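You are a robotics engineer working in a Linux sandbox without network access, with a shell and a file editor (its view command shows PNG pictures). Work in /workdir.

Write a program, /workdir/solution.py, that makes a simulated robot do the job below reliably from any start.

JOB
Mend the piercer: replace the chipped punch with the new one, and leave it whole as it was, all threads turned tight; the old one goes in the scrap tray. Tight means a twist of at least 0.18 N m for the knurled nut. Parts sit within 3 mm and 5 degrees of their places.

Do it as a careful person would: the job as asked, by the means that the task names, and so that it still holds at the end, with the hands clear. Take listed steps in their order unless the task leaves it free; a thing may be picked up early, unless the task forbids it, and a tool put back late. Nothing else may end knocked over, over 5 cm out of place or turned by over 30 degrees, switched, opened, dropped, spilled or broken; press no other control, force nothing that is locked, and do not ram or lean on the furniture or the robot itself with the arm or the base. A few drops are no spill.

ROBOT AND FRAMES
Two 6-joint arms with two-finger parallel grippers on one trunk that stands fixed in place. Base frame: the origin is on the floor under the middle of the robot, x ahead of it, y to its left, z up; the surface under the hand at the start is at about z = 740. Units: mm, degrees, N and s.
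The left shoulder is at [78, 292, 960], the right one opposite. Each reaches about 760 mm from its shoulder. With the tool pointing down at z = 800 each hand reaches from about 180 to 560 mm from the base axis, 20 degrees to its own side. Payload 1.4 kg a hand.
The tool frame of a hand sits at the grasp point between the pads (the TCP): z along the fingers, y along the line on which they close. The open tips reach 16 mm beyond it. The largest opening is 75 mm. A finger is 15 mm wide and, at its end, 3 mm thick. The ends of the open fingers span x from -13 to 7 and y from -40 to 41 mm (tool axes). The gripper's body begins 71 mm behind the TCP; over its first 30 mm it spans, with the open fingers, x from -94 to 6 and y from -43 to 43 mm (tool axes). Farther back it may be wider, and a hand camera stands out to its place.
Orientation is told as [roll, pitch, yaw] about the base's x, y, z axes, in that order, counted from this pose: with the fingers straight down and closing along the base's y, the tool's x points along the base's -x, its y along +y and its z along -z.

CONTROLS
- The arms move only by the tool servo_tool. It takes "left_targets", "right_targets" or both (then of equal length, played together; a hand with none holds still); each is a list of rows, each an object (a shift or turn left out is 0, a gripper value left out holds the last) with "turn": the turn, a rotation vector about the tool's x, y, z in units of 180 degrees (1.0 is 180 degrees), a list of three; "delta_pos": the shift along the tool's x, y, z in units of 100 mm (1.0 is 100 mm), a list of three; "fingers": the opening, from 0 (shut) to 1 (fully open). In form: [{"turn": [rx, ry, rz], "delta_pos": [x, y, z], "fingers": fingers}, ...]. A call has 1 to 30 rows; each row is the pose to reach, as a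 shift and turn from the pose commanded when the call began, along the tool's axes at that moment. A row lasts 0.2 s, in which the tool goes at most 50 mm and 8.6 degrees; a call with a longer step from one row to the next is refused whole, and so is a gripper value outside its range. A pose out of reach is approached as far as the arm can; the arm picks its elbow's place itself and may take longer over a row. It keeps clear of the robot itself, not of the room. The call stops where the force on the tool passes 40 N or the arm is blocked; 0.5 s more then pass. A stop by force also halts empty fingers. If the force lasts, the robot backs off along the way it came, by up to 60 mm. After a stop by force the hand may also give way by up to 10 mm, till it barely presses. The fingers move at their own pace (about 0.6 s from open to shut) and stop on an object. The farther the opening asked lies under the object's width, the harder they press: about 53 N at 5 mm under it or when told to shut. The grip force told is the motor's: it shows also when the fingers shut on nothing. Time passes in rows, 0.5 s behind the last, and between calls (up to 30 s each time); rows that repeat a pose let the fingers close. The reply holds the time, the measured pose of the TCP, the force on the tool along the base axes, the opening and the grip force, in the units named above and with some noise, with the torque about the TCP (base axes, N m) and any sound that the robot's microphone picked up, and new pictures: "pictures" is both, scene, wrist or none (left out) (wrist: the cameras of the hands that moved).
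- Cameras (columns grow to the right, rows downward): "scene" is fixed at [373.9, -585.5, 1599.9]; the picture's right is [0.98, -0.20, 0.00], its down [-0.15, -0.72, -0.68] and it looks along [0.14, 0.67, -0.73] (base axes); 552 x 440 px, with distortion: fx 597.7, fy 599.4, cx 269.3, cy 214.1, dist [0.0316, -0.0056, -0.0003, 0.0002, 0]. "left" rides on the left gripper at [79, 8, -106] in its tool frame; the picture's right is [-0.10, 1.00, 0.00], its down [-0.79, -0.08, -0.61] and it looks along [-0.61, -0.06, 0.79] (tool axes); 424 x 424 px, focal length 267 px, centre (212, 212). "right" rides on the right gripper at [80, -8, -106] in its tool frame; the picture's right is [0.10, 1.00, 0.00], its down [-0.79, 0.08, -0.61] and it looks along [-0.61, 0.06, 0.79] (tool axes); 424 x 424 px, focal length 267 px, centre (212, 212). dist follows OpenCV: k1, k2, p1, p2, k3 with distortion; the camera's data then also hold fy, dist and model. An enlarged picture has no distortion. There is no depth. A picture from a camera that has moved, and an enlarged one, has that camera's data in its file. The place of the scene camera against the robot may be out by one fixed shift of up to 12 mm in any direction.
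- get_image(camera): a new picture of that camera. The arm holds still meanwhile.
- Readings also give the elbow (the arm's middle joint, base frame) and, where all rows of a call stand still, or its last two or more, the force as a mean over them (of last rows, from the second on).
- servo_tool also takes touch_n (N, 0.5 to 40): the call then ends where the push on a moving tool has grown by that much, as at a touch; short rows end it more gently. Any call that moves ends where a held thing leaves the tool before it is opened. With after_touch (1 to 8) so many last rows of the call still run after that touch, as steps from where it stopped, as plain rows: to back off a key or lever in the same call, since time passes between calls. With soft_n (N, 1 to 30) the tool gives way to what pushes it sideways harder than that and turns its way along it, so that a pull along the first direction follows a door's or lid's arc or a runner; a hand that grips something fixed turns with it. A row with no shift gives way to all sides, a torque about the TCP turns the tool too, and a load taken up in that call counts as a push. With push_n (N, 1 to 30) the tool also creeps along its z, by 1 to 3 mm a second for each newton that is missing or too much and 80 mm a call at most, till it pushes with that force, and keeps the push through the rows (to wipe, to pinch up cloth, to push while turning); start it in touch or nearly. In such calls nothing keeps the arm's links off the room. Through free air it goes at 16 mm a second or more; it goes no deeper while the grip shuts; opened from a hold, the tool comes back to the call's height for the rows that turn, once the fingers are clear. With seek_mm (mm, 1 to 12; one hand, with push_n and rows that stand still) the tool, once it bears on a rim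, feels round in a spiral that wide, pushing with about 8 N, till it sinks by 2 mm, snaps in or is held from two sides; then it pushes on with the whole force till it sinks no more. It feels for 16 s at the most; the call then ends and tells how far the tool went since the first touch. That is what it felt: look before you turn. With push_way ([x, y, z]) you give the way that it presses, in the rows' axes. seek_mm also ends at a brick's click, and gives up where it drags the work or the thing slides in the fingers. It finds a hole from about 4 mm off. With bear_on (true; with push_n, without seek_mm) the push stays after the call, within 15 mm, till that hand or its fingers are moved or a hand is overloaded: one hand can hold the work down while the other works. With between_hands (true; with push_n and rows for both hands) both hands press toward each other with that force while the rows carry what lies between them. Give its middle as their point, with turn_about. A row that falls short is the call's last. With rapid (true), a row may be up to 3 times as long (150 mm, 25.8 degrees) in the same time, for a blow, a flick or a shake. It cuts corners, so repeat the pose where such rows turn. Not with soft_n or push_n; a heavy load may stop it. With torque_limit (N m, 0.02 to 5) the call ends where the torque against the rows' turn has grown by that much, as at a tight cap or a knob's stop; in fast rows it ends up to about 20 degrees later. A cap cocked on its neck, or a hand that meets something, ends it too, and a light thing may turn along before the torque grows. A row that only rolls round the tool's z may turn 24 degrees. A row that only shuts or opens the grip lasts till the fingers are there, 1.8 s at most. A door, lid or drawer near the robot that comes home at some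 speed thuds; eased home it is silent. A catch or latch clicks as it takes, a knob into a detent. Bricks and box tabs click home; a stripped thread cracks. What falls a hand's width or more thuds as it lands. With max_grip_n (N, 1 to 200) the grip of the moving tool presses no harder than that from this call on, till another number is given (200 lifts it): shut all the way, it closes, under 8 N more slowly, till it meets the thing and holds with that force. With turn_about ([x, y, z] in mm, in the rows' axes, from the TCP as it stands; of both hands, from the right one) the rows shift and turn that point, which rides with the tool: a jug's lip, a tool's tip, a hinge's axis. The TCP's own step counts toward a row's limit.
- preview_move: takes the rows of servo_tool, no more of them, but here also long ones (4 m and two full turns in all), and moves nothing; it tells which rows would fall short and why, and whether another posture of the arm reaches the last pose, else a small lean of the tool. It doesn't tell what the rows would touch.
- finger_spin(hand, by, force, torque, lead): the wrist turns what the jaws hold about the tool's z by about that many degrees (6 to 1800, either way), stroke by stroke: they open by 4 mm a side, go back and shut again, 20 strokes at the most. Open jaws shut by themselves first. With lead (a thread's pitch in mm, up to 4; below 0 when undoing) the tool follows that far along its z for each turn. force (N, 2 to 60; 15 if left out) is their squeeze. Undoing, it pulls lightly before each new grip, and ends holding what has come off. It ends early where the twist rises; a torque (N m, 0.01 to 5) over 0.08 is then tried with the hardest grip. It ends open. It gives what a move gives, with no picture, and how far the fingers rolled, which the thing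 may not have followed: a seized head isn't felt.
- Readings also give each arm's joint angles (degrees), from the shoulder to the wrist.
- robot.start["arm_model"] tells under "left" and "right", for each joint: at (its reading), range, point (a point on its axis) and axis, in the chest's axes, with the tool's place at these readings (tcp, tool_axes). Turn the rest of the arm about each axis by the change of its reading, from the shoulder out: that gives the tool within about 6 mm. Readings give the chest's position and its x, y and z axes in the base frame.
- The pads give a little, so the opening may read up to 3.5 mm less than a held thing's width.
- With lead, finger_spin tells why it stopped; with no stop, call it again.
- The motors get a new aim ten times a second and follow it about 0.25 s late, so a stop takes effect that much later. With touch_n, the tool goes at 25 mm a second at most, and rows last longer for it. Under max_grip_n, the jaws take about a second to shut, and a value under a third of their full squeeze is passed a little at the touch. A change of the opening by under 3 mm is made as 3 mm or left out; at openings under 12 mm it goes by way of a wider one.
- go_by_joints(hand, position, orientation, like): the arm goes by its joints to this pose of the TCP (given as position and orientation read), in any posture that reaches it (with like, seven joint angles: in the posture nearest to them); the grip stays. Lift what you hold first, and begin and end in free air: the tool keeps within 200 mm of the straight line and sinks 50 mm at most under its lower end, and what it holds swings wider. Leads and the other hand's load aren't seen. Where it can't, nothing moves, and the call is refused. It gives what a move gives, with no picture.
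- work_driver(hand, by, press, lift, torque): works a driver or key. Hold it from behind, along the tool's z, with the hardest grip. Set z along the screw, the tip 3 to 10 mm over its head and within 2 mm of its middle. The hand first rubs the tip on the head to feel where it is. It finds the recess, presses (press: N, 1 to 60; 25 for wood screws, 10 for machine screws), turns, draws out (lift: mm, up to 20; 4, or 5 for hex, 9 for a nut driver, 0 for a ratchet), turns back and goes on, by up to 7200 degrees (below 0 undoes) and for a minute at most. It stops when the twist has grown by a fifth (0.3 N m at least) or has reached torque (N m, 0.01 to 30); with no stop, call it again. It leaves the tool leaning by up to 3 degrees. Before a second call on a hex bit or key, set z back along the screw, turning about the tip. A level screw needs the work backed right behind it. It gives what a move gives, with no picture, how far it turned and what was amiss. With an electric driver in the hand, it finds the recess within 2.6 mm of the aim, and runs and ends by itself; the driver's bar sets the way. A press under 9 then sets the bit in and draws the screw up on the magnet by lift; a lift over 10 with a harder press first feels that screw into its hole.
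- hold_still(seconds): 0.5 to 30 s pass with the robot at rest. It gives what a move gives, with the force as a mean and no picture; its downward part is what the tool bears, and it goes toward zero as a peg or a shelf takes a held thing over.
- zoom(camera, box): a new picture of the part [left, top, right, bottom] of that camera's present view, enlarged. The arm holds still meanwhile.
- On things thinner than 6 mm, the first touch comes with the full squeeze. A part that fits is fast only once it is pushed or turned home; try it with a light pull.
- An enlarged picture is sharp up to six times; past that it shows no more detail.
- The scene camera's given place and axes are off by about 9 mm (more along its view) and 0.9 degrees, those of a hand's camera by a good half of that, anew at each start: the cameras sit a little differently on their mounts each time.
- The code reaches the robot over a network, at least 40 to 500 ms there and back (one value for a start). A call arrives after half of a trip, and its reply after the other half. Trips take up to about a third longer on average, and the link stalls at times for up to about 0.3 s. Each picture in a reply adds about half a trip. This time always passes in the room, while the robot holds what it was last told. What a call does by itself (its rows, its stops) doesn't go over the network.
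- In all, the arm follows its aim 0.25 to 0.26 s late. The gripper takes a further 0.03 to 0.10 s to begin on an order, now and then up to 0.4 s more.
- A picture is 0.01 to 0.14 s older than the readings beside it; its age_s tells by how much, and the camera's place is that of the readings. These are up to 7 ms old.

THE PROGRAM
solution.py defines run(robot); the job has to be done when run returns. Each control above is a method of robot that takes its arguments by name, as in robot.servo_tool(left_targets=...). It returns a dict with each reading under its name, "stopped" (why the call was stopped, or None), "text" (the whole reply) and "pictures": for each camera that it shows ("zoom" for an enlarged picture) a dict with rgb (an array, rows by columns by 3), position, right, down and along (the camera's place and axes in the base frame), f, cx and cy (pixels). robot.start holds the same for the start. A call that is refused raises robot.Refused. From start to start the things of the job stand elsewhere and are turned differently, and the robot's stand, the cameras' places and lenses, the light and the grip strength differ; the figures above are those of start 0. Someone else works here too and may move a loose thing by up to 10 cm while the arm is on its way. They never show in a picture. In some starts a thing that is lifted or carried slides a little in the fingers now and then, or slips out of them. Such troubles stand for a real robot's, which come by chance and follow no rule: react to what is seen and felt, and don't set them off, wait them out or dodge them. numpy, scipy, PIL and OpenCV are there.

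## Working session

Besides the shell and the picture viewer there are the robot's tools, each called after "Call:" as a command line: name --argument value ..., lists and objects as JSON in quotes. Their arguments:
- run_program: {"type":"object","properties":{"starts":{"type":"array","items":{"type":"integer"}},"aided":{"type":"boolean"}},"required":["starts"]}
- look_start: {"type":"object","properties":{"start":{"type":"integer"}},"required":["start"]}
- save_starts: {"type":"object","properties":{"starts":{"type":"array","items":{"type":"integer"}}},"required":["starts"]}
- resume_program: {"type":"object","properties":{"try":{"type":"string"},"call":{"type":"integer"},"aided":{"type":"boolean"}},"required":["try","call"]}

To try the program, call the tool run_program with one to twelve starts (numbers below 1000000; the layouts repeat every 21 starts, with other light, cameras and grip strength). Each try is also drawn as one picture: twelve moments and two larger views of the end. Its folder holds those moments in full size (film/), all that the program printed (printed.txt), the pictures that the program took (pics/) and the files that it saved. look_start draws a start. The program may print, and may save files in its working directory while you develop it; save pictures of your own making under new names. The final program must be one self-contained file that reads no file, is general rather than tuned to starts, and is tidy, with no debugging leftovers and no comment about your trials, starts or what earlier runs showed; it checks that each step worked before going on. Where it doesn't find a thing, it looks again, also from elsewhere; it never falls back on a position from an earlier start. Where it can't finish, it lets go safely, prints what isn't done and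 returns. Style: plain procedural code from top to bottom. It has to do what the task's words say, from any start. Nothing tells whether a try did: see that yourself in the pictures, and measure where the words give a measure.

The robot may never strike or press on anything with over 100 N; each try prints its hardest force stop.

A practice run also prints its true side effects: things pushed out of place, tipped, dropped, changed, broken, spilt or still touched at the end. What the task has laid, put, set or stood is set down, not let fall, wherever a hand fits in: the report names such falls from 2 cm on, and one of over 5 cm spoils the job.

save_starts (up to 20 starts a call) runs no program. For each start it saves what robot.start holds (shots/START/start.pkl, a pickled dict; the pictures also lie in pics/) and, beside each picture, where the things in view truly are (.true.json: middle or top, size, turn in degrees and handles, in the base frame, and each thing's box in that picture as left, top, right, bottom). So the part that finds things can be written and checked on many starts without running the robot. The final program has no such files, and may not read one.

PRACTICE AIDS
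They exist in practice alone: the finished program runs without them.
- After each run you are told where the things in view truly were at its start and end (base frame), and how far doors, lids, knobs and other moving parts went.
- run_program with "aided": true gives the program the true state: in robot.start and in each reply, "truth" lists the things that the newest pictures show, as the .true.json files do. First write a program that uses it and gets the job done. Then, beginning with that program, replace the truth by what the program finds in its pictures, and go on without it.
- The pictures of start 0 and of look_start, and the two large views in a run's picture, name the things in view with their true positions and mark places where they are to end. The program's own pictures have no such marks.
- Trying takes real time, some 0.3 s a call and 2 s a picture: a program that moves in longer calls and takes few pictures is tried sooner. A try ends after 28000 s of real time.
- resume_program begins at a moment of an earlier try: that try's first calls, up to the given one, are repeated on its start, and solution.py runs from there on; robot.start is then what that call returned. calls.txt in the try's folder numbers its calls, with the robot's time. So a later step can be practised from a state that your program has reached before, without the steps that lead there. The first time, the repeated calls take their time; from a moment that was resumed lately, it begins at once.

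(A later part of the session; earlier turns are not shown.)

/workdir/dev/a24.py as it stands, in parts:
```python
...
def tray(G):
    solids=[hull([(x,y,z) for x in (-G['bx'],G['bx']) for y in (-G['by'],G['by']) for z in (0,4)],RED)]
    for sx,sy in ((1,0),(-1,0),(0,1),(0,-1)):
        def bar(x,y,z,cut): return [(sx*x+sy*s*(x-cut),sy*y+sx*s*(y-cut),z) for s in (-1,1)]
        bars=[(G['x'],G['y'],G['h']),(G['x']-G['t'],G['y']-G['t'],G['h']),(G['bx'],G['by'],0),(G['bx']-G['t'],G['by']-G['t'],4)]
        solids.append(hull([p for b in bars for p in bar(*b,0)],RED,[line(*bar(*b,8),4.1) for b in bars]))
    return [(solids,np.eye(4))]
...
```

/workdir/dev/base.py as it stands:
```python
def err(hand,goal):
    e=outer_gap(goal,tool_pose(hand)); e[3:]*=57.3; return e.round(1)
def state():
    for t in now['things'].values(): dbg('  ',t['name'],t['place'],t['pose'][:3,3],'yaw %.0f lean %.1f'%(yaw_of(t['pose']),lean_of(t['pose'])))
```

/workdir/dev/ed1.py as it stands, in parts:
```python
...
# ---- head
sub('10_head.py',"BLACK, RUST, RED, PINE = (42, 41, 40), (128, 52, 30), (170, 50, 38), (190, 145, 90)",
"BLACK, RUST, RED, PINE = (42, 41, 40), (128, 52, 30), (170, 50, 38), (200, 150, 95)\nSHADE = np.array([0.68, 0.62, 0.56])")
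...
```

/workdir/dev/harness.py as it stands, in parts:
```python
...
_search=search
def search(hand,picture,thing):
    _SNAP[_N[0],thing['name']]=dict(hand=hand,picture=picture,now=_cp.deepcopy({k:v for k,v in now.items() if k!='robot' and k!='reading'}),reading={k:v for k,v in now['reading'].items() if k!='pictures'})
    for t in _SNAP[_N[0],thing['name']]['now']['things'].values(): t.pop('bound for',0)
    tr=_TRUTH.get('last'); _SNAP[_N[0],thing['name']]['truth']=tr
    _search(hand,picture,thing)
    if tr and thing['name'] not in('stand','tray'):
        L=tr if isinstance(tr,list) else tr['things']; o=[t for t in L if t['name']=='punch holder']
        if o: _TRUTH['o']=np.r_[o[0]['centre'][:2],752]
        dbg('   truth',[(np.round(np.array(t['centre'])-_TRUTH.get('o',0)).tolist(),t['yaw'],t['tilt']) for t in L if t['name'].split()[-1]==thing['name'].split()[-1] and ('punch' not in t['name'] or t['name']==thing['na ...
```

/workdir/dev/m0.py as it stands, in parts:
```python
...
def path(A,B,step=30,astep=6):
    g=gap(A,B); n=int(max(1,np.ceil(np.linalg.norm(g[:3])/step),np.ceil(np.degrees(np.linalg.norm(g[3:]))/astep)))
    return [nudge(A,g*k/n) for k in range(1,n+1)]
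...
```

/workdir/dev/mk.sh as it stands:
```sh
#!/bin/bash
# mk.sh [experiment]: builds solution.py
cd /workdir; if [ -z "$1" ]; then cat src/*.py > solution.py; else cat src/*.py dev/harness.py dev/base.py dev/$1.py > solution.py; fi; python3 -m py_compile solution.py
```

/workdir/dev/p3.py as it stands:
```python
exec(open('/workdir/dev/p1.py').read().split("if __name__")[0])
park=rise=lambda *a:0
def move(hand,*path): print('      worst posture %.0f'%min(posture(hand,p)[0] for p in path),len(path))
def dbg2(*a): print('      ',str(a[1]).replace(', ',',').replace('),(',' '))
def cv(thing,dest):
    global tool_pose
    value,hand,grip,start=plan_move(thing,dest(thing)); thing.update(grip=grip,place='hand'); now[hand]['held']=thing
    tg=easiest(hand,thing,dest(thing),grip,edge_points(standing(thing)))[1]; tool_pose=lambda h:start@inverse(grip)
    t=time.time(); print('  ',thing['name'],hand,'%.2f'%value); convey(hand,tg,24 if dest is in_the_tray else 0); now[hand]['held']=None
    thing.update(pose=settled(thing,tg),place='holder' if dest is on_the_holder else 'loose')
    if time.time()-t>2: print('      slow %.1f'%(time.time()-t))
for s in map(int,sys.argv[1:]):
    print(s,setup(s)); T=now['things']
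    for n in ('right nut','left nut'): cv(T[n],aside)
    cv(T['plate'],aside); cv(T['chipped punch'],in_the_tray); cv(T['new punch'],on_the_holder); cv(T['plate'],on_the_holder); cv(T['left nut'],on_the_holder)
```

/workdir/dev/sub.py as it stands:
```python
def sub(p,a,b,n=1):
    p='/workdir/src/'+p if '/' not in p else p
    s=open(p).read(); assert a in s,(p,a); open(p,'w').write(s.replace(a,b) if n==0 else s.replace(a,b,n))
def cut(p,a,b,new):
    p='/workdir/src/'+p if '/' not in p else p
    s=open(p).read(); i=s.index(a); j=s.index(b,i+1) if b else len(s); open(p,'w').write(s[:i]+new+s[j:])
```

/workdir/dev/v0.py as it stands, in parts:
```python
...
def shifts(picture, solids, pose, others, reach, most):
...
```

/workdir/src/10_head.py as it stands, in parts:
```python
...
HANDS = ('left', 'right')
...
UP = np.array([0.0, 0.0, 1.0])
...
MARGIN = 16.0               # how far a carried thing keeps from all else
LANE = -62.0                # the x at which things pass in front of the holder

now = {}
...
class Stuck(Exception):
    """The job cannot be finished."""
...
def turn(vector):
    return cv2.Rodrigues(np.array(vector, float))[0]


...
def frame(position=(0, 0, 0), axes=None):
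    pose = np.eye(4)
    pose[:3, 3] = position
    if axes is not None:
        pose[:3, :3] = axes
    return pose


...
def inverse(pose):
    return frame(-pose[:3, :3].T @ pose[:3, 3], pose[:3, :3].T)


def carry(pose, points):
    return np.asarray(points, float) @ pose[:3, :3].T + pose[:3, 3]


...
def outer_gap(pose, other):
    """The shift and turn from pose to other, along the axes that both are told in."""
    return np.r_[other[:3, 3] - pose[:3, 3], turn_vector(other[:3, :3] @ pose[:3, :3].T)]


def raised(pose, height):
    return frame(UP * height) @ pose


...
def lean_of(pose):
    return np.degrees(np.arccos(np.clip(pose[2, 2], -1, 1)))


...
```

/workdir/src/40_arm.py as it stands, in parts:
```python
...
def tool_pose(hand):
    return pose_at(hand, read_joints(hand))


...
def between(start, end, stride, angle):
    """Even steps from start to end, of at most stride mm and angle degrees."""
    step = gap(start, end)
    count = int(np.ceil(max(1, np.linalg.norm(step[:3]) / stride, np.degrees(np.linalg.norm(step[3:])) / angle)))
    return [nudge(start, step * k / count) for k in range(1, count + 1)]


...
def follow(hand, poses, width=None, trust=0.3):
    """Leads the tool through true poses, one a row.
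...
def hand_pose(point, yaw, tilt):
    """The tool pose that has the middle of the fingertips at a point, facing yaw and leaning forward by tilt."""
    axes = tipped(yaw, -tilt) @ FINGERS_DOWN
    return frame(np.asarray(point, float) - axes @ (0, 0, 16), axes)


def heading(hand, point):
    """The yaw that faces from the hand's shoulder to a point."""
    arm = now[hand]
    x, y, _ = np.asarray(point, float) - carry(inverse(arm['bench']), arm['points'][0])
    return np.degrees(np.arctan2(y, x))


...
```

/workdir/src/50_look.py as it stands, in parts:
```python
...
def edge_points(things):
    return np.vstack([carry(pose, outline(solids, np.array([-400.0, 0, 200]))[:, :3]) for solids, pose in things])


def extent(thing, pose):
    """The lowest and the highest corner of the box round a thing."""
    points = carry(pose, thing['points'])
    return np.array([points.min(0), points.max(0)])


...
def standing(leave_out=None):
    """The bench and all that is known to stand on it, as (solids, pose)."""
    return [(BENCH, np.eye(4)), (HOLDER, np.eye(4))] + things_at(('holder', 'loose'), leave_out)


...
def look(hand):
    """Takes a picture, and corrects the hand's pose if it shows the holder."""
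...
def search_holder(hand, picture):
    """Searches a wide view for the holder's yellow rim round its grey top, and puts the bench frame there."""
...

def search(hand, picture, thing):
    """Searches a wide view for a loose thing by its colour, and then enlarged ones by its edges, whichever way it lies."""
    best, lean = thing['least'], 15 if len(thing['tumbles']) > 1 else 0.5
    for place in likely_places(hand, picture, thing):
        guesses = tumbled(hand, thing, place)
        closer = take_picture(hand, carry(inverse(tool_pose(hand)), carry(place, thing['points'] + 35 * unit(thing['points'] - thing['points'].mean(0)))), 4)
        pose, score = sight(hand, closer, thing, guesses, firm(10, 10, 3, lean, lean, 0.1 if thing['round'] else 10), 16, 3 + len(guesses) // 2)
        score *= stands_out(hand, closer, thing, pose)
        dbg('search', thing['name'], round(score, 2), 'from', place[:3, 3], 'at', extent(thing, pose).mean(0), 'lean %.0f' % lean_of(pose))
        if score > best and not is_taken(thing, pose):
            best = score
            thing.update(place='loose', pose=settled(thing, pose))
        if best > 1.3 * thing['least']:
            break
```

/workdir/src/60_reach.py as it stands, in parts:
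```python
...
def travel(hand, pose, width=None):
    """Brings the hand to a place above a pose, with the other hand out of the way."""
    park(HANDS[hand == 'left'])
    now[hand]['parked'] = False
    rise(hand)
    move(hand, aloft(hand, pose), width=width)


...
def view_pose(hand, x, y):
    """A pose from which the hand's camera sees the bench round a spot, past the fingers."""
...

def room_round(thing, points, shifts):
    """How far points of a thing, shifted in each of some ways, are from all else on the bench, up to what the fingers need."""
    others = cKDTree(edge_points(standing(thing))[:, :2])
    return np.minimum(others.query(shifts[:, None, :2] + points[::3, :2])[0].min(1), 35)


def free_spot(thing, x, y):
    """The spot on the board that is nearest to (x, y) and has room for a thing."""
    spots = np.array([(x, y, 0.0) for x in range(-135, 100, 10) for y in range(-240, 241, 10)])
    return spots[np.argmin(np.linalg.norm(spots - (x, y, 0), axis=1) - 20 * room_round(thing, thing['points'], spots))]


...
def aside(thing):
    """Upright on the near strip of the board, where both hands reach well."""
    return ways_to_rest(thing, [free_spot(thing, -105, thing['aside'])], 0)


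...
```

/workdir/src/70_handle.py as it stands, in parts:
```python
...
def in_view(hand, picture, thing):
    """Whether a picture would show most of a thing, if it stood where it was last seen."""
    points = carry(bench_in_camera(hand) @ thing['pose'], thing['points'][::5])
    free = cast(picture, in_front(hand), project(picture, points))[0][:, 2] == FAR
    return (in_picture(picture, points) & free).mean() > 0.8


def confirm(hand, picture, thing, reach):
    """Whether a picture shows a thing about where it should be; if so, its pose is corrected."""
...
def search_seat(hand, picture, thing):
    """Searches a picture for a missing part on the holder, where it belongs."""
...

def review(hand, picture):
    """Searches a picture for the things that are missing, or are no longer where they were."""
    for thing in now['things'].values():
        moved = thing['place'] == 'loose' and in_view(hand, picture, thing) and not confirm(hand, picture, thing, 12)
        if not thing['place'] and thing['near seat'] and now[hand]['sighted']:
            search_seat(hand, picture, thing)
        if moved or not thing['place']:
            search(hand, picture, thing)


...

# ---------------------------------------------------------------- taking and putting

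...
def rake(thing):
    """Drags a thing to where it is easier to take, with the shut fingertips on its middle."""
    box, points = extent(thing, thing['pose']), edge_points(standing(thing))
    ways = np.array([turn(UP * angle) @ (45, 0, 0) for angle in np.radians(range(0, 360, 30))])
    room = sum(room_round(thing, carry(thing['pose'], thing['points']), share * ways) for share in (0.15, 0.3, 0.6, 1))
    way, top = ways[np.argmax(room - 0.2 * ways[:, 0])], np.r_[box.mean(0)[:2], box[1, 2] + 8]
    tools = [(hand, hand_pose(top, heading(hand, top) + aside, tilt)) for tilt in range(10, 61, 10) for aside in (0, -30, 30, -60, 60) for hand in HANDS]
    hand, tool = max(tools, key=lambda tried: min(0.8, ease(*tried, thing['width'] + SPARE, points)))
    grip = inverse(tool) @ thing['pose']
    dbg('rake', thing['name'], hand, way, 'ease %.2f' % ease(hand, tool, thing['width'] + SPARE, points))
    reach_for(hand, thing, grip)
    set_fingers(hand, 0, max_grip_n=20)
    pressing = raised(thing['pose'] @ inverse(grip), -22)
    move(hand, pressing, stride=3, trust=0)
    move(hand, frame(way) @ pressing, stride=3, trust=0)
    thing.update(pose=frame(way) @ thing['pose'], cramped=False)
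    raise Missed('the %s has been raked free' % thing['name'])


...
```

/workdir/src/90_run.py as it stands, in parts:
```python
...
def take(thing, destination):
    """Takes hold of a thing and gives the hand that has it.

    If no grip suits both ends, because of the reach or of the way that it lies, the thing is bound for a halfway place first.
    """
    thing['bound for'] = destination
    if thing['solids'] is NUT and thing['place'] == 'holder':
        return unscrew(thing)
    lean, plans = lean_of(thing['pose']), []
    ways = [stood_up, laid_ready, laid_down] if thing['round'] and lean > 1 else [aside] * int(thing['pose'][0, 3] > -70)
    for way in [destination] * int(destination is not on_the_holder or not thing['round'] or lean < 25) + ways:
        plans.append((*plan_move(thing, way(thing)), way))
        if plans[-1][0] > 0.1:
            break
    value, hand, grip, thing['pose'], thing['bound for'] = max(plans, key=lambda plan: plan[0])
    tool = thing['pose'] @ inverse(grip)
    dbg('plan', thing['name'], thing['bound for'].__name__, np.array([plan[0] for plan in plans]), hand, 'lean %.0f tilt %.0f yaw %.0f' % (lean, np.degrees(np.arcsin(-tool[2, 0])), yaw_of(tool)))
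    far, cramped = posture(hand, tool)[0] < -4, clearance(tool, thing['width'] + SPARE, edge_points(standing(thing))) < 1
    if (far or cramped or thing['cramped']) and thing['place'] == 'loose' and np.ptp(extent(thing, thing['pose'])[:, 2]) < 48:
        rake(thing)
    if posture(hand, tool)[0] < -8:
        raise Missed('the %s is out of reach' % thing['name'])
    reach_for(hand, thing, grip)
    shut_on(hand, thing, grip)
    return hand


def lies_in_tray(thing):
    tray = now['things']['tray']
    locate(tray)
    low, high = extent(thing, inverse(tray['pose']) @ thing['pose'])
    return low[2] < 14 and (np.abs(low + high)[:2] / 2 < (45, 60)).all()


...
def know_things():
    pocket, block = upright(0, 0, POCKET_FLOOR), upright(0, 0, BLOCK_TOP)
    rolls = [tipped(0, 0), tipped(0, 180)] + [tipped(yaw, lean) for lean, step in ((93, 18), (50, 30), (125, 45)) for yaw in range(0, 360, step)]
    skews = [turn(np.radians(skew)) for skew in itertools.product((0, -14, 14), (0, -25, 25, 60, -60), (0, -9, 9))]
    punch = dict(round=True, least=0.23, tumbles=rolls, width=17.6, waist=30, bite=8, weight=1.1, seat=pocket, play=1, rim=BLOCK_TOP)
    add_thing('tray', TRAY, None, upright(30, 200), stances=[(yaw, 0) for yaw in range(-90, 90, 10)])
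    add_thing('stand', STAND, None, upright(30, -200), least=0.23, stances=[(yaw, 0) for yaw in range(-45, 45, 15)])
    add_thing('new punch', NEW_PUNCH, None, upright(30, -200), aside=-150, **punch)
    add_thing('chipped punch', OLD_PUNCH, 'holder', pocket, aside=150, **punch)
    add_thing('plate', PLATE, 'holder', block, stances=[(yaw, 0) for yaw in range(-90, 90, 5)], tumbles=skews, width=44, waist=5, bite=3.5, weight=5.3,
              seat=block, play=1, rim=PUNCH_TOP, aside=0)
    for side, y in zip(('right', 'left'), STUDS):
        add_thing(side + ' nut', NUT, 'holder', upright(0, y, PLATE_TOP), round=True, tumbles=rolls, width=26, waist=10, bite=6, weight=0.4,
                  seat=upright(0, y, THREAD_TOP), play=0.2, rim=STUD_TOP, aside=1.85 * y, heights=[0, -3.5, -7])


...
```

```bash
cd /workdir && python3 - <<'E'
import sys; sys.path.insert(0,'/workdir/dev')
from sub import *
cut('60_reach.py','def room_round','def free_spot','''def room_round(thing, points, shifts):
    """How far points of a thing, shifted in each of some ways, are from all else as seen from above, up to what the fingers need."""
    points = shifts[:, None, :2] + points[::3, :2]
    sides = [ConvexHull(edge_points([other])[:, :2]).equations for other in standing(thing)[1:]]
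    return np.min([(points @ side[:, :2].T + side[:, 2]).max(2).min(1, initial=35) for side in sides], 0)


''')
sub('60_reach.py',"free_spot(thing, -105, thing['aside'])","free_spot(thing, *thing['aside'])")
sub('90_run.py',"aside=-150,","aside=(-70, -130),")
sub('90_run.py',"aside=150,","aside=(-70, 130),")
sub('90_run.py',"aside=0)","aside=(-125, 0))")
sub('90_run.py',"aside=1.85 * y,","aside=(-115, 1.9 * y),")
sub('10_head.py',"LANE = -62.0 ","LANE = -72.0 ")
cut('70_handle.py',"    box, points = extent(thing, thing['pose']), edge_points(standing(thing))","    tools = [(hand, hand_pose(top","""    own, points = carry(thing['pose'], thing['points']), edge_points(standing(thing))
    ways = np.array([turn(UP * angle) @ (length, 0, 0) for angle in np.radians(range(0, 360, 30)) for length in (18, 45)])
    room = sum(room_round(thing, own, share * ways) for share in (0.3, 0.6, 1))
    way, top = ways[np.argmax(room - 0.2 * ways[:, 0])], extent(thing, thing['pose']).mean(0)
    top[2] = own[np.linalg.norm(own[:, :2] - top[:2], axis=1) < 14, 2].max() + 9
""")
cut('70_handle.py',"    pressing = raised(thing['pose'] @ inverse(grip), -22)","    thing.update(pose=frame(way)","""    pressing = raised(thing['pose'] @ inverse(grip), -24)
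    move(hand, pressing, stride=3, trust=0)
    pressing = frame(way) @ pressing
    move(hand, pressing, stride=3, trust=0)
    lag = np.clip(outer_gap(tool_pose(hand), pressing)[:3], -25, 25) * (1, 1, 0)
    follow(hand, between(pressing, frame(lag) @ pressing, 3, 1), trust=0)
""")
sub('90_run.py',"""    if (far or cramped or thing['cramped']) and""","""    propped = not thing['round'] and lean_of(thing['pose']) > 10
    if (far or cramped or propped or thing['cramped']) and""")
sub('90_run.py',"""    low, high = extent(thing, inverse(tray['pose']) @ thing['pose'])
    return low[2] < 14 and (np.abs(low + high)[:2] / 2 < (45, 60)).all()""","""    return (np.abs(extent(thing, inverse(tray['pose']) @ thing['pose'])) < (53, 68, 70)).all()""")
cut('70_handle.py','def review','# ---------------------------------------------------------------- taking','''def review(hand, picture, strictness=1.0):
    """Searches a picture for the things that are missing, or are no longer where they were."""
    for thing in now['things'].values():
        moved = thing['place'] == 'loose' and in_view(hand, picture, thing) and not confirm(hand, picture, thing, 12)
        if not thing['place'] and thing['near seat'] and now[hand]['sighted']:
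            search_seat(hand, picture, thing)
        if moved or not thing['place']:
            search(hand, picture, thing, strictness)


def locate(thing):
    """Looks for a thing whose place is not known: where it was last, then all over the bench, then less strictly."""
    last = np.clip(thing['pose'][:2, 3], (-120, -380), (120, 380))
    spots = [(x, y) for x in (60, -80) for y in (-330, -190, -70, 70, 190, 330)]
    spots = sorted([last] + spots, key=lambda spot: np.linalg.norm(last - spot))
    for (x, y), strictness in [(spot, 1.0) for spot in spots] + [(spot, 0.7) for spot in spots[:5]]:
        if thing['place']:
            break
        hand = min(HANDS, key=lambda hand: abs(heading(hand, (x, y, 0))) + 360 * bool(now[hand]['held']))
        travel(hand, view_pose(hand, x, y), 75)
        picture = look(hand)
        if not now[hand]['sighted'] and abs(y) < 100:
            search_holder(hand, picture)
        review(hand, picture, strictness)
    if not thing['place']:
        raise Stuck('the %s is not to be found' % thing['name'])


''')
sub('50_look.py',"def search(hand, picture, thing):","def search(hand, picture, thing, strictness):")
sub('50_look.py',"best, lean = thing['least'], 15","best, lean = strictness * thing['least'], 15")
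sub('/workdir/dev/harness.py',"def search(hand,picture,thing):","def search(hand,picture,thing,strictness):")
sub('/workdir/dev/harness.py',"_search(hand,picture,thing)\n","_search(hand,picture,thing,strictness)\n")
E
python3 dev/p3.py 0 19 | grep -v worst; grep -h "^\[.*\(tight\|stroke plate\)" runs/025_start{21,39}/log.txt | cut -c1-170
```

```text
0 [501.  70. 752.]
   right nut right 0.86
       [(-6,-88,59 -29,-103,59 -52,-118,46 -75,-133,16 -98,-148,16 -121,-164,16)]
   left nut left 0.96
       [(-3,85,59 -27,100,59 -50,115,46 -73,130,16 -96,145,16 -119,161,16)]
   plate left 0.68
       [(0,5,83 -28,5,83 -57,5,71 -86,5,35 -115,5,16)]
   chipped punch left 0.81
       [(-2,4,65 -29,4,41 -56,4,40 -70,13,40 -57,39,40 -45,66,40 -32,92,59 -19,118,59 -6,144,40 6,170,40 20,196,40)]
   new punch right 0.53
       [(96,-246,16 66,-246,28 36,-246,28 6,-246,28 -23,-246,16 -53,-246,16 -82,-246,16 -82,-219,16 -81,-191,16 -80,-163,16 -79,-135,16 -77,-107,16 -76,-78,16 -74,-50,16 -72,-21,24 -54,-11,36 -27,-11,41 0,-11,65)]
   plate left 0.68
       [(-125,5,16 -96,5,23 -67,5,60 -38,5,84 -9,5,84)]
   left nut left 0.96
       [(-119,161,16 -96,145,16 -73,130,16 -49,115,46 -26,100,59 -3,85,59)]
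19 [551. 120. 752.]
   right nut left 0.79
       [(-8,-81,59 -31,-95,59 -54,-110,46 -76,-124,15 -99,-139,15 -121,-153,15)]
   left nut left 0.90
       [(-5,85,59 -28,100,59 -51,115,46 -74,130,16 -97,145,16 -120,160,16)]
   plate left 0.51
       [(0,9,83 -28,9,83 -57,9,71 -86,9,35 -115,9,15)]
   chipped punch left 0.72
       [(-3,5,65 -30,5,41 -57,5,39 -71,14,39 -58,40,39 -46,66,39 -33,92,59 -20,118,59 -7,144,39 5,170,39 18,196,39)]
   new punch left 0.49
       [(-6,-181,28 -34,-181,16 -62,-181,16 -80,-171,16 -79,-140,16 -78,-109,16 -76,-79,16 -75,-49,16 -73,-19,16 -71,10,36 -45,10,36 -17,10,53)]
   plate left 0.51
       [(-125,9,15 -96,9,23 -67,9,59 -38,9,84 -9,9,84)]
   left nut left 0.89
       [(-120,160,16 -97,145,16 -74,130,16 -51,115,46 -28,100,59 -5,85,59)]
[448 t912 w1147] stroke plate 4 lag [-0.8  -0.1  -1.73] off [-0.8  -0.1   2.27] F [1.4, -0.7, -5.0]
[449 t916 w1150] stroke plate -12 lag [ 0.75 -0.36  1.99] off [  0.75  -0.36 -10.01] F [1.7, -1.3, -5.1]
[634 t1330 w1735] tight 30.00169516537298 [-0.    0.12  0.16  0.36  0.41  0.5 ]
[903 t1918 w2483] tight 30.353368536948068 [-0.02  0.06 -0.    0.2   0.29  0.36  0.41  0.44]
[573 t1236 w1516] stroke plate 4 lag [-0.1   0.37  1.12] off [-0.1   0.37  5.12] F [0.4, -0.3, -5.2]
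[574 t1241 w1520] stroke plate -12 lag [-0.26 -1.05 -0.84] off [ -0.26  -1.05 -12.84] F [-0.7, 0.2, -4.9]
[731 t1589 w2010] tight 30.10361446483344 [0.04 0.34 0.32 0.3  0.23 0.14 0.22 0.45]
[981 t2175 w2747] tight 30.899830608663564 [-0.06  0.17  0.14  0.18  0.32  0.39  0.58]
```

```bash
cd /workdir && dev/mk.sh full
```

```text
(no output)
```

Call:
run_program --starts '[41,43,44,46,48,50,51,54,56,57,58,59]'

```text
start 41: the program ran to its end; ended at 1656 s after 700 calls; force stops 0; side effects: none; picture: runs/026_start41/film.png
truly, at the start (base frame, mm): thin punch middle [501.0, 56.0, 792.0], turned -90.0 degrees; thin punch middle [501.0, -16.0, 792.0], turned -90.0 degrees; new punch middle [474.0, -197.0, 780.0], turned -170.0 degrees; retainer plate middle [501.0, 20.0, 777.0], turned -90.0 degrees; knurled nut middle [501.0, 104.0, 790.0], turned -90.0 degrees; knurled nut middle [501.0, -64.0, 790.0], turned -90.0 degrees; chipped punch middle [501.0, 20.0, 792.0], turned -90.0 degrees; scrap tray top [531.0, 225.0, 756.0], turned 90.0 degrees; punch holder middle [501.0, 20.0, 775.0], turned -90.0 degrees; repair board middle [481.0, 20.0, 746.0], turned -90.0 degrees; scrap tray middle [531.0, 225.0, 764.0], turned -90.0 degrees; punch stand middle [541.0, -180.0, 758.0], turned -90.0 degrees
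truly, at the end (base frame, mm): thin punch middle [500.0, 56.0, 792.0], turned -90.0 degrees; thin punch middle [500.0, -16.0, 792.0], turned -90.0 degrees; new punch middle [500.0, 20.0, 792.0], turned -126.0 degrees; retainer plate middle [501.0, 20.0, 777.0], turned -90.0 degrees; knurled nut middle [500.0, 104.0, 790.0], turned -32.0 degrees; knurled nut middle [500.0, -64.0, 790.0], turned -12.0 degrees; chipped punch middle [534.0, 225.0, 784.0], turned -45.0 degrees; scrap tray top [531.0, 225.0, 756.0], turned 90.0 degrees; scrap tray middle [531.0, 225.0, 764.0], turned -90.0 degrees; folded work shirt middle [490.0, 546.0, 769.0], turned -89.0 degrees; punch stand middle [541.0, -180.0, 758.0], turned -90.0 degrees; folded work shirt middle [507.0, 551.0, 749.0], turned -91.0 degrees; repair board middle [481.0, 20.0, 746.0], turned -90.0 degrees; punch holder middle [500.0, 20.0, 775.0], turned -90.0 degrees
The piercer is mended.
t=1656 calls=700

start 43: the program ran to its end; ended at 1643 s after 701 calls; force stops 0; side effects: none; picture: runs/026_start43/film.png
truly, at the start (base frame, mm): thin punch middle [501.0, 56.0, 792.0], turned -90.0 degrees; thin punch middle [501.0, -16.0, 792.0], turned -90.0 degrees; new punch middle [620.0, -138.0, 780.0], turned -171.0 degrees; retainer plate middle [501.0, 20.0, 777.0], turned -90.0 degrees; knurled nut middle [501.0, 104.0, 790.0], turned -90.0 degrees; knurled nut middle [501.0, -64.0, 790.0], turned -90.0 degrees; chipped punch middle [501.0, 20.0, 792.0], turned -90.0 degrees; scrap tray top [531.0, 225.0, 756.0], turned 90.0 degrees; scrap tray middle [531.0, 225.0, 764.0], turned -90.0 degrees; punch stand middle [541.0, -180.0, 758.0], turned -90.0 degrees; repair board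 middle [481.0, 20.0, 746.0], turned -90.0 degrees; punch holder middle [501.0, 20.0, 775.0], turned -90.0 degrees; folded work shirt middle [489.0, 546.0, 769.0], turned -89.0 degrees; folded work shirt middle [506.0, 551.0, 749.0], turned -91.0 degrees
truly, at the end (base frame, mm): thin punch middle [500.0, 56.0, 792.0], turned -89.0 degrees; thin punch middle [500.0, -16.0, 792.0], turned -90.0 degrees; new punch middle [500.0, 20.0, 792.0], turned -111.0 degrees; retainer plate middle [500.0, 20.0, 777.0], turned -90.0 degrees; knurled nut middle [500.0, 104.0, 790.0], turned -29.0 degrees; knurled nut middle [500.0, -64.0, 790.0], turned -25.0 degrees; chipped punch middle [533.0, 227.0, 784.0], turned -45.0 degrees; scrap tray top [531.0, 225.0, 756.0], turned 90.0 degrees; scrap tray middle [531.0, 225.0, 764.0], turned -90.0 degrees; folded work shirt middle [489.0, 546.0, 769.0], turned -89.0 degrees; punch stand middle [541.0, -180.0, 758.0], turned -90.0 degrees; folded work shirt middle [506.0, 551.0, 749.0], turned -91.0 degrees; repair board middle [481.0, 20.0, 746.0], turned -90.0 degrees; punch holder middle [500.0, 20.0, 775.0], turned -90.0 degrees
The piercer is mended.
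t=1642 calls=701

start 44: the program ran to its end; ended at 1623 s after 773 calls; force stops 0; side effects: none; picture: runs/026_start44/film.png
truly, at the start (base frame, mm): thin punch middle [501.0, -44.0, 792.0], turned -90.0 degrees; thin punch middle [501.0, -116.0, 792.0], turned -90.0 degrees; new punch middle [590.0, -308.0, 780.0], turned 93.0 degrees; retainer plate middle [501.0, -80.0, 777.0], turned -90.0 degrees; knurled nut middle [501.0, 4.0, 790.0], turned -90.0 degrees; knurled nut middle [501.0, -164.0, 790.0], turned -90.0 degrees; chipped punch middle [501.0, -80.0, 792.0], turned -90.0 degrees; scrap tray top [531.0, 125.0, 756.0], turned 90.0 degrees; repair board middle [481.0, -80.0, 746.0], turned -90.0 degrees; punch holder middle [501.0, -80.0, 775.0], turned -90.0 degrees; scrap tray middle [531.0, 125.0, 764.0], turned -90.0 degrees; punch stand middle [541.0, -280.0, 758.0], turned -90.0 degrees
truly, at the end (base frame, mm): thin punch middle [500.0, -43.0, 792.0], turned -90.0 degrees; thin punch middle [500.0, -115.0, 792.0], turned -90.0 degrees; new punch middle [500.0, -79.0, 792.0], turned 159.0 degrees; retainer plate middle [500.0, -78.0, 777.0], turned -90.0 degrees; knurled nut middle [499.0, 5.0, 790.0], turned -125.0 degrees; knurled nut middle [501.0, -163.0, 790.0], turned -16.0 degrees; chipped punch middle [529.0, 133.0, 784.0], turned -139.0 degrees; scrap tray top [531.0, 125.0, 756.0], turned 90.0 degrees; folded work shirt middle [489.0, 446.0, 769.0], turned -89.0 degrees; scrap tray middle [531.0, 125.0, 764.0], turned -90.0 degrees; punch stand middle [541.0, -280.0, 758.0], turned -90.0 degrees; folded work shirt middle [506.0, 451.0, 749.0], turned -91.0 degrees; repair board middle [481.0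, -80.0, 746.0], turned -90.0 degrees; punch holder middle [500.0, -79.0, 775.0], turned -90.0 degrees
The piercer is mended.
t=1623 calls=773

start 46: the program ran to its end; ended at 1948 s after 772 calls; force stops 0; side effects: none; picture: runs/026_start46/film.png
truly, at the start (base frame, mm): thin punch middle [501.0, 56.0, 792.0], turned -90.0 degrees; thin punch middle [501.0, -16.0, 792.0], turned -90.0 degrees; new punch middle [588.0, -204.0, 780.0], turned -88.0 degrees; retainer plate middle [501.0, 20.0, 777.0], turned -90.0 degrees; knurled nut middle [501.0, 104.0, 790.0], turned -90.0 degrees; knurled nut middle [501.0, -64.0, 790.0], turned -90.0 degrees; chipped punch middle [501.0, 20.0, 792.0], turned -90.0 degrees; scrap tray top [531.0, 225.0, 756.0], turned 90.0 degrees; repair board middle [481.0, 20.0, 746.0], turned -90.0 degrees; punch holder middle [501.0, 20.0, 775.0], turned -90.0 degrees; punch stand middle [541.0, -180.0, 758.0], turned -90.0 degrees; scrap tray middle [531.0, 225.0, 764.0], turned -90.0 degrees
truly, at the end (base frame, mm): thin punch middle [500.0, 56.0, 792.0], turned -89.0 degrees; thin punch middle [500.0, -16.0, 792.0], turned -90.0 degrees; new punch middle [500.0, 20.0, 792.0], turned -43.0 degrees; retainer plate middle [500.0, 19.0, 777.0], turned -90.0 degrees; knurled nut middle [501.0, 104.0, 790.0], turned -32.0 degrees; knurled nut middle [500.0, -64.0, 790.0], turned -28.0 degrees; chipped punch middle [537.0, 225.0, 784.0], turned -46.0 degrees; scrap tray top [531.0, 225.0, 756.0], turned 90.0 degrees; scrap tray middle [531.0, 225.0, 764.0], turned -90.0 degrees; folded work shirt middle [490.0, 546.0, 769.0], turned -89.0 degrees; punch stand middle [541.0, -180.0, 758.0],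 turned -90.0 degrees; folded work shirt middle [507.0, 551.0, 749.0], turned -91.0 degrees; repair board middle [481.0, 20.0, 746.0], turned -90.0 degrees; punch holder middle [501.0, 20.0, 775.0], turned -90.0 degrees
The piercer is mended.
t=1948 calls=772

start 48: the program ran to its end; ended at 1852 s after 826 calls; force stops 0; side effects: none; picture: runs/026_start48/film.png
truly, at the start (base frame, mm): thin punch middle [501.0, 56.0, 792.0], turned -90.0 degrees; thin punch middle [501.0, -16.0, 792.0], turned -90.0 degrees; new punch middle [606.0, -191.0, 780.0], turned 136.0 degrees; retainer plate middle [501.0, 20.0, 777.0], turned -90.0 degrees; knurled nut middle [501.0, 104.0, 790.0], turned -90.0 degrees; knurled nut middle [501.0, -64.0, 790.0], turned -90.0 degrees; chipped punch middle [501.0, 20.0, 792.0], turned -90.0 degrees; scrap tray top [531.0, 225.0, 756.0], turned 90.0 degrees; scrap tray middle [531.0, 225.0, 764.0], turned -90.0 degrees; punch holder middle [501.0, 20.0, 775.0], turned -90.0 degrees; repair board middle [481.0, 20.0, 746.0], turned -90.0 degrees; punch stand middle [541.0, -180.0, 758.0], turned -90.0 degrees; folded work shirt middle [489.0, 546.0, 769.0], turned -89.0 degrees
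truly, at the end (base frame, mm): thin punch middle [501.0, 57.0, 792.0], turned -90.0 degrees; thin punch middle [501.0, -15.0, 792.0], turned -90.0 degrees; new punch middle [501.0, 21.0, 792.0], turned -178.0 degrees; retainer plate middle [501.0, 21.0, 777.0], turned -90.0 degrees; knurled nut middle [501.0, 104.0, 790.0], turned -5.0 degrees; knurled nut middle [500.0, -64.0, 790.0], turned -29.0 degrees; chipped punch middle [534.0, 226.0, 784.0], turned -46.0 degrees; scrap tray top [531.0, 227.0, 756.0], turned 89.0 degrees; scrap tray middle [531.0, 227.0, 764.0], turned -91.0 degrees; folded work shirt middle [489.0, 546.0, 769.0], turned -89.0 degrees; punch stand middle [541.0, -180.0, 758.0], turned -90.0 degrees; folded work shirt middle [506.0, 551.0, 749.0], turned -91.0 degrees; repair board middle [481.0, 20.0, 746.0], turned -90.0 degrees; punch holder middle [500.0, 20.0, 775.0], turned -90.0 degrees
The piercer is mended.
t=1852 calls=826

start 50: the program ran to its end; ended at 1801 s after 782 calls; force stops 0; side effects: none; picture: runs/026_start50/film.png
truly, at the start (base frame, mm): thin punch middle [501.0, 106.0, 792.0], turned -90.0 degrees; thin punch middle [501.0, 34.0, 792.0], turned -90.0 degrees; new punch middle [488.0, -148.0, 780.0], turned 26.0 degrees; retainer plate middle [501.0, 70.0, 777.0], turned -90.0 degrees; knurled nut middle [501.0, 154.0, 790.0], turned -90.0 degrees; knurled nut middle [501.0, -14.0, 790.0], turned -90.0 degrees; chipped punch middle [501.0, 70.0, 792.0], turned -90.0 degrees; scrap tray top [531.0, 275.0, 756.0], turned 90.0 degrees; scrap tray middle [531.0, 275.0, 764.0], turned -90.0 degrees; punch holder middle [501.0, 70.0, 775.0], turned -90.0 degrees; repair board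 middle [481.0, 70.0, 746.0], turned -90.0 degrees; punch stand middle [541.0, -130.0, 758.0], turned -90.0 degrees
truly, at the end (base frame, mm): thin punch middle [500.0, 106.0, 792.0], turned -90.0 degrees; thin punch middle [499.0, 34.0, 792.0], turned -90.0 degrees; new punch middle [500.0, 70.0, 792.0], turned -19.0 degrees; retainer plate middle [500.0, 69.0, 777.0], turned -90.0 degrees; knurled nut middle [500.0, 154.0, 790.0], turned -15.0 degrees; knurled nut middle [499.0, -14.0, 790.0], turned -137.0 degrees; chipped punch middle [533.0, 271.0, 784.0], turned -34.0 degrees; scrap tray top [531.0, 275.0, 756.0], turned 90.0 degrees; scrap tray middle [531.0, 275.0, 764.0], turned -90.0 degrees; folded work shirt middle [490.0, 596.0, 769.0], turned -89.0 degrees; punch stand middle [541.0, -130.0, 758.0], turned -90.0 degrees; folded work shirt middle [507.0, 601.0, 749.0], turned -91.0 degrees; repair board middle [481.0, 70.0, 746.0], turned -90.0 degrees; punch holder middle [500.0, 70.0, 775.0], turned -90.0 degrees
The piercer is mended.
t=1801 calls=782

start 51: the program ran to its end; ended at 1755 s after 772 calls; force stops 0; side effects: none; picture: runs/026_start51/film.png
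truly, at the start (base frame, mm): thin punch middle [501.0, 106.0, 792.0], turned -90.0 degrees; thin punch middle [501.0, 34.0, 792.0], turned -90.0 degrees; new punch middle [539.0, -167.0, 780.0], turned 91.0 degrees; retainer plate middle [501.0, 70.0, 777.0], turned -90.0 degrees; knurled nut middle [501.0, 154.0, 790.0], turned -90.0 degrees; knurled nut middle [501.0, -14.0, 790.0], turned -90.0 degrees; chipped punch middle [501.0, 70.0, 792.0], turned -90.0 degrees; scrap tray top [531.0, 275.0, 756.0], turned 90.0 degrees; scrap tray middle [531.0, 275.0, 764.0], turned -90.0 degrees; punch holder middle [501.0, 70.0, 775.0], turned -90.0 degrees; repair board middle [481.0, 70.0, 746.0], turned -90.0 degrees; folded work shirt middle [490.0, 596.0, 769.0], turned -89.0 degrees; punch stand middle [541.0, -130.0, 758.0], turned -90.0 degrees
truly, at the end (base frame, mm): thin punch middle [500.0, 107.0, 792.0], turned -90.0 degrees; thin punch middle [499.0, 35.0, 792.0], turned -90.0 degrees; new punch middle [500.0, 70.0, 792.0], turned 167.0 degrees; retainer plate middle [500.0, 71.0, 777.0], turned -91.0 degrees; knurled nut middle [500.0, 154.0, 790.0], turned -18.0 degrees; knurled nut middle [499.0, -14.0, 790.0], turned -141.0 degrees; chipped punch middle [532.0, 272.0, 784.0], turned -32.0 degrees; scrap tray top [531.0, 275.0, 756.0], turned 90.0 degrees; scrap tray middle [531.0, 275.0, 764.0], turned -90.0 degrees; folded work shirt middle [490.0, 596.0, 769.0], turned -89.0 degrees; punch stand middle [541.0, -130.0, 758.0], turned -90.0 degrees; folded work shirt middle [507.0, 601.0, 749.0], turned -91.0 degrees; repair board middle [481.0, 70.0, 746.0], turned -90.0 degrees; punch holder middle [500.0, 70.0, 775.0], turned -90.0 degrees
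The piercer is mended.
t=1754 calls=772

start 54: the program ran to its end; ended at 2221 s after 1268 calls; force stops 0; side effects: none; picture: runs/026_start54/film.png
truly, at the start (base frame, mm): thin punch middle [501.0, 156.0, 792.0], turned -90.0 degrees; thin punch middle [501.0, 84.0, 792.0], turned -90.0 degrees; new punch middle [614.0, -100.0, 780.0], turned 5.0 degrees; retainer plate middle [501.0, 120.0, 777.0], turned -90.0 degrees; knurled nut middle [501.0, 204.0, 790.0], turned -90.0 degrees; knurled nut middle [501.0, 36.0, 790.0], turned -90.0 degrees; chipped punch middle [501.0, 120.0, 792.0], turned -90.0 degrees; scrap tray top [531.0, 325.0, 756.0], turned 90.0 degrees; repair board middle [481.0, 120.0, 746.0], turned -90.0 degrees; punch holder middle [501.0, 120.0, 775.0], turned -90.0 degrees; scrap tray middle [531.0, 325.0, 764.0], turned -90.0 degrees
truly, at the end (base frame, mm): thin punch middle [500.0, 166.0, 794.0], turned -89.0 degrees; thin punch middle [502.0, 88.0, 792.0], turned -90.0 degrees; retainer plate middle [372.0, 124.0, 757.0], turned -90.0 degrees; knurled nut middle [384.0, 283.0, 759.0], turned 14.0 degrees; knurled nut middle [394.0, -32.0, 759.0], turned -115.0 degrees; chipped punch middle [531.0, 323.0, 784.0], turned -30.0 degrees; scrap tray top [532.0, 326.0, 756.0], turned 90.0 degrees; folded work shirt middle [490.0, 646.0, 769.0], turned -89.0 degrees; scrap tray middle [532.0, 326.0, 764.0], turned -90.0 degrees; punch stand middle [541.0, -79.0, 758.0], turned -90.0 degrees; folded work shirt middle [507.0, 651.0, 749.0], turned -91.0 degrees; punch holder middle [502.0, 124.0, 775.0], turned -90.0 degrees; repair board middle [482.0, 121.0, 746.0], turned -90.0 degrees
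Stopped: the new punch could not be brought to its place. Not done: fit the new punch; put the plate on; screw the left nut on tight; screw the right nut on tight; check that the chipped punch is in the tray.
t=2221 calls=1268

start 56: the program ran to its end; ended at 1998 s after 782 calls; force stops 0; side effects: none; picture: runs/026_start56/film.png
truly, at the start (base frame, mm): thin punch middle [501.0, 6.0, 792.0], turned -90.0 degrees; thin punch middle [501.0, -66.0, 792.0], turned -90.0 degrees; new punch middle [506.0, -256.0, 780.0], turned 143.0 degrees; retainer plate middle [501.0, -30.0, 777.0], turned -90.0 degrees; knurled nut middle [501.0, 54.0, 790.0], turned -90.0 degrees; knurled nut middle [501.0, -114.0, 790.0], turned -90.0 degrees; chipped punch middle [501.0, -30.0, 792.0], turned -90.0 degrees; scrap tray top [531.0, 175.0, 756.0], turned 90.0 degrees; scrap tray middle [531.0, 175.0, 764.0], turned -90.0 degrees; repair board middle [481.0, -30.0, 746.0], turned -90.0 degrees; punch holder middle [501.0, -30.0, 775.0], turned -90.0 degrees; punch stand middle [541.0, -230.0, 758.0], turned -90.0 degrees; folded work shirt middle [490.0, 496.0, 769.0], turned -89.0 degrees
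truly, at the end (base frame, mm): thin punch middle [500.0, 6.0, 792.0], turned -90.0 degrees; thin punch middle [499.0, -66.0, 792.0], turned -91.0 degrees; new punch middle [500.0, -30.0, 792.0], turned -156.0 degrees; retainer plate middle [499.0, -29.0, 777.0], turned -91.0 degrees; knurled nut middle [500.0, 54.0, 790.0], turned -29.0 degrees; knurled nut middle [499.0, -114.0, 790.0], turned 0.0 degrees; chipped punch middle [536.0, 174.0, 784.0], turned -48.0 degrees; scrap tray top [531.0, 175.0, 756.0], turned 90.0 degrees; folded work shirt middle [490.0, 496.0, 769.0], turned -89.0 degrees; scrap tray middle [531.0, 175.0, 764.0], turned -90.0 degrees; punch stand middle [541.0, -230.0, 758.0], turned -90.0 degrees; folded work shirt middle [507.0, 501.0, 749.0], turned -91.0 degrees; repair board middle [481.0, -30.0, 746.0], turned -90.0 degrees; punch holder middle [500.0, -30.0, 775.0], turned -90.0 degrees
The piercer is mended.
t=1998 calls=782

start 57: the program ran to its end; ended at 1652 s after 801 calls; force stops 0; side effects: none; picture: runs/026_start57/film.png
truly, at the start (base frame, mm): thin punch middle [501.0, 56.0, 792.0], turned -90.0 degrees; thin punch middle [501.0, -16.0, 792.0], turned -90.0 degrees; new punch middle [455.0, -179.0, 780.0], turned 80.0 degrees; retainer plate middle [501.0, 20.0, 777.0], turned -90.0 degrees; knurled nut middle [501.0, 104.0, 790.0], turned -90.0 degrees; knurled nut middle [501.0, -64.0, 790.0], turned -90.0 degrees; chipped punch middle [501.0, 20.0, 792.0], turned -90.0 degrees; scrap tray top [531.0, 225.0, 756.0], turned 90.0 degrees; scrap tray middle [531.0, 225.0, 764.0], turned -90.0 degrees; punch holder middle [501.0, 20.0, 775.0], turned -90.0 degrees; repair board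 middle [481.0, 20.0, 746.0], turned -90.0 degrees; folded work shirt middle [490.0, 546.0, 769.0], turned -89.0 degrees; folded work shirt middle [507.0, 551.0, 749.0], turned -91.0 degrees; punch stand middle [541.0, -180.0, 758.0], turned -90.0 degrees
truly, at the end (base frame, mm): thin punch middle [501.0, 55.0, 792.0], turned -90.0 degrees; thin punch middle [500.0, -16.0, 792.0], turned -91.0 degrees; new punch middle [500.0, 20.0, 792.0], turned 124.0 degrees; retainer plate middle [500.0, 19.0, 777.0], turned -91.0 degrees; knurled nut middle [500.0, 104.0, 790.0], turned -31.0 degrees; knurled nut middle [500.0, -64.0, 790.0], turned 134.0 degrees; chipped punch middle [533.0, 227.0, 784.0], turned -45.0 degrees; scrap tray top [531.0, 225.0, 756.0], turned 90.0 degrees; scrap tray middle [531.0, 225.0, 764.0], turned -90.0 degrees; folded work shirt middle [490.0, 546.0, 769.0], turned -89.0 degrees; punch stand middle [541.0, -180.0, 758.0], turned -90.0 degrees; folded work shirt middle [507.0, 551.0, 749.0], turned -91.0 degrees; repair board middle [481.0, 20.0, 746.0], turned -90.0 degrees; punch holder middle [500.0, 20.0, 775.0], turned -90.0 degrees
The piercer is mended.
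t=1652 calls=801

start 58: the program ran to its end; ended at 1593 s after 781 calls; force stops 0; side effects: none; picture: runs/026_start58/film.png
truly, at the start (base frame, mm): thin punch middle [501.0, 106.0, 792.0], turned -90.0 degrees; thin punch middle [501.0, 34.0, 792.0], turned -90.0 degrees; new punch middle [602.0, -138.0, 780.0], turned -84.0 degrees; retainer plate middle [501.0, 70.0, 777.0], turned -90.0 degrees; knurled nut middle [501.0, 154.0, 790.0], turned -90.0 degrees; knurled nut middle [501.0, -14.0, 790.0], turned -90.0 degrees; chipped punch middle [501.0, 70.0, 792.0], turned -90.0 degrees; scrap tray top [531.0, 275.0, 756.0], turned 90.0 degrees; scrap tray middle [531.0, 275.0, 764.0], turned -90.0 degrees; punch holder middle [501.0, 70.0, 775.0], turned -90.0 degrees; repair board middle [481.0, 70.0, 746.0], turned -90.0 degrees; punch stand middle [541.0, -130.0, 758.0], turned -90.0 degrees
truly, at the end (base frame, mm): thin punch middle [500.0, 105.0, 792.0], turned -90.0 degrees; thin punch middle [499.0, 34.0, 792.0], turned -90.0 degrees; new punch middle [500.0, 70.0, 792.0], turned -24.0 degrees; retainer plate middle [500.0, 69.0, 777.0], turned -91.0 degrees; knurled nut middle [500.0, 154.0, 790.0], turned -16.0 degrees; knurled nut middle [499.0, -14.0, 790.0], turned -104.0 degrees; chipped punch middle [529.0, 277.0, 784.0], turned -31.0 degrees; scrap tray top [531.0, 275.0, 756.0], turned 90.0 degrees; scrap tray middle [531.0, 275.0, 764.0], turned -90.0 degrees; folded work shirt middle [490.0, 596.0, 769.0], turned -89.0 degrees; punch stand middle [541.0, -130.0, 758.0], turned -90.0 degrees; folded work shirt middle [507.0, 601.0, 749.0], turned -91.0 degrees; repair board middle [481.0, 70.0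, 746.0], turned -90.0 degrees; punch holder middle [500.0, 70.0, 775.0], turned -90.0 degrees
The piercer is mended.
t=1593 calls=781

start 59: the program ran to its end; ended at 1595 s after 774 calls; force stops 0; side effects: none; picture: runs/026_start59/film.png
truly, at the start (base frame, mm): thin punch middle [501.0, 106.0, 792.0], turned -90.0 degrees; thin punch middle [501.0, 34.0, 792.0], turned -90.0 degrees; new punch middle [596.0, -112.0, 780.0], turned 161.0 degrees; retainer plate middle [501.0, 70.0, 777.0], turned -90.0 degrees; knurled nut middle [501.0, 154.0, 790.0], turned -90.0 degrees; knurled nut middle [501.0, -14.0, 790.0], turned -90.0 degrees; chipped punch middle [501.0, 70.0, 792.0], turned -90.0 degrees; scrap tray top [531.0, 275.0, 756.0], turned 90.0 degrees; repair board middle [481.0, 70.0, 746.0], turned -90.0 degrees; punch holder middle [501.0, 70.0, 775.0], turned -90.0 degrees; scrap tray middle [531.0, 275.0, 764.0], turned -90.0 degrees; punch stand middle [541.0, -130.0, 758.0], turned -90.0 degrees
truly, at the end (base frame, mm): thin punch middle [499.0, 107.0, 792.0], turned -90.0 degrees; thin punch middle [499.0, 35.0, 792.0], turned -90.0 degrees; new punch middle [499.0, 71.0, 792.0], turned -139.0 degrees; retainer plate middle [499.0, 71.0, 777.0], turned -90.0 degrees; knurled nut middle [500.0, 154.0, 790.0], turned -17.0 degrees; knurled nut middle [499.0, -14.0, 790.0], turned -62.0 degrees; chipped punch middle [533.0, 277.0, 784.0], turned -31.0 degrees; scrap tray top [531.0, 275.0, 756.0], turned 90.0 degrees; scrap tray middle [531.0, 275.0, 764.0], turned -90.0 degrees; folded work shirt middle [489.0, 596.0, 769.0], turned -89.0 degrees; punch stand middle [541.0, -130.0, 758.0], turned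 -90.0 degrees; folded work shirt middle [506.0, 601.0, 749.0], turned -91.0 degrees; repair board middle [481.0, 70.0, 746.0], turned -90.0 degrees; punch holder middle [499.0, 70.0, 775.0], turned -90.0 degrees
The piercer is mended.
t=1595 calls=774
```

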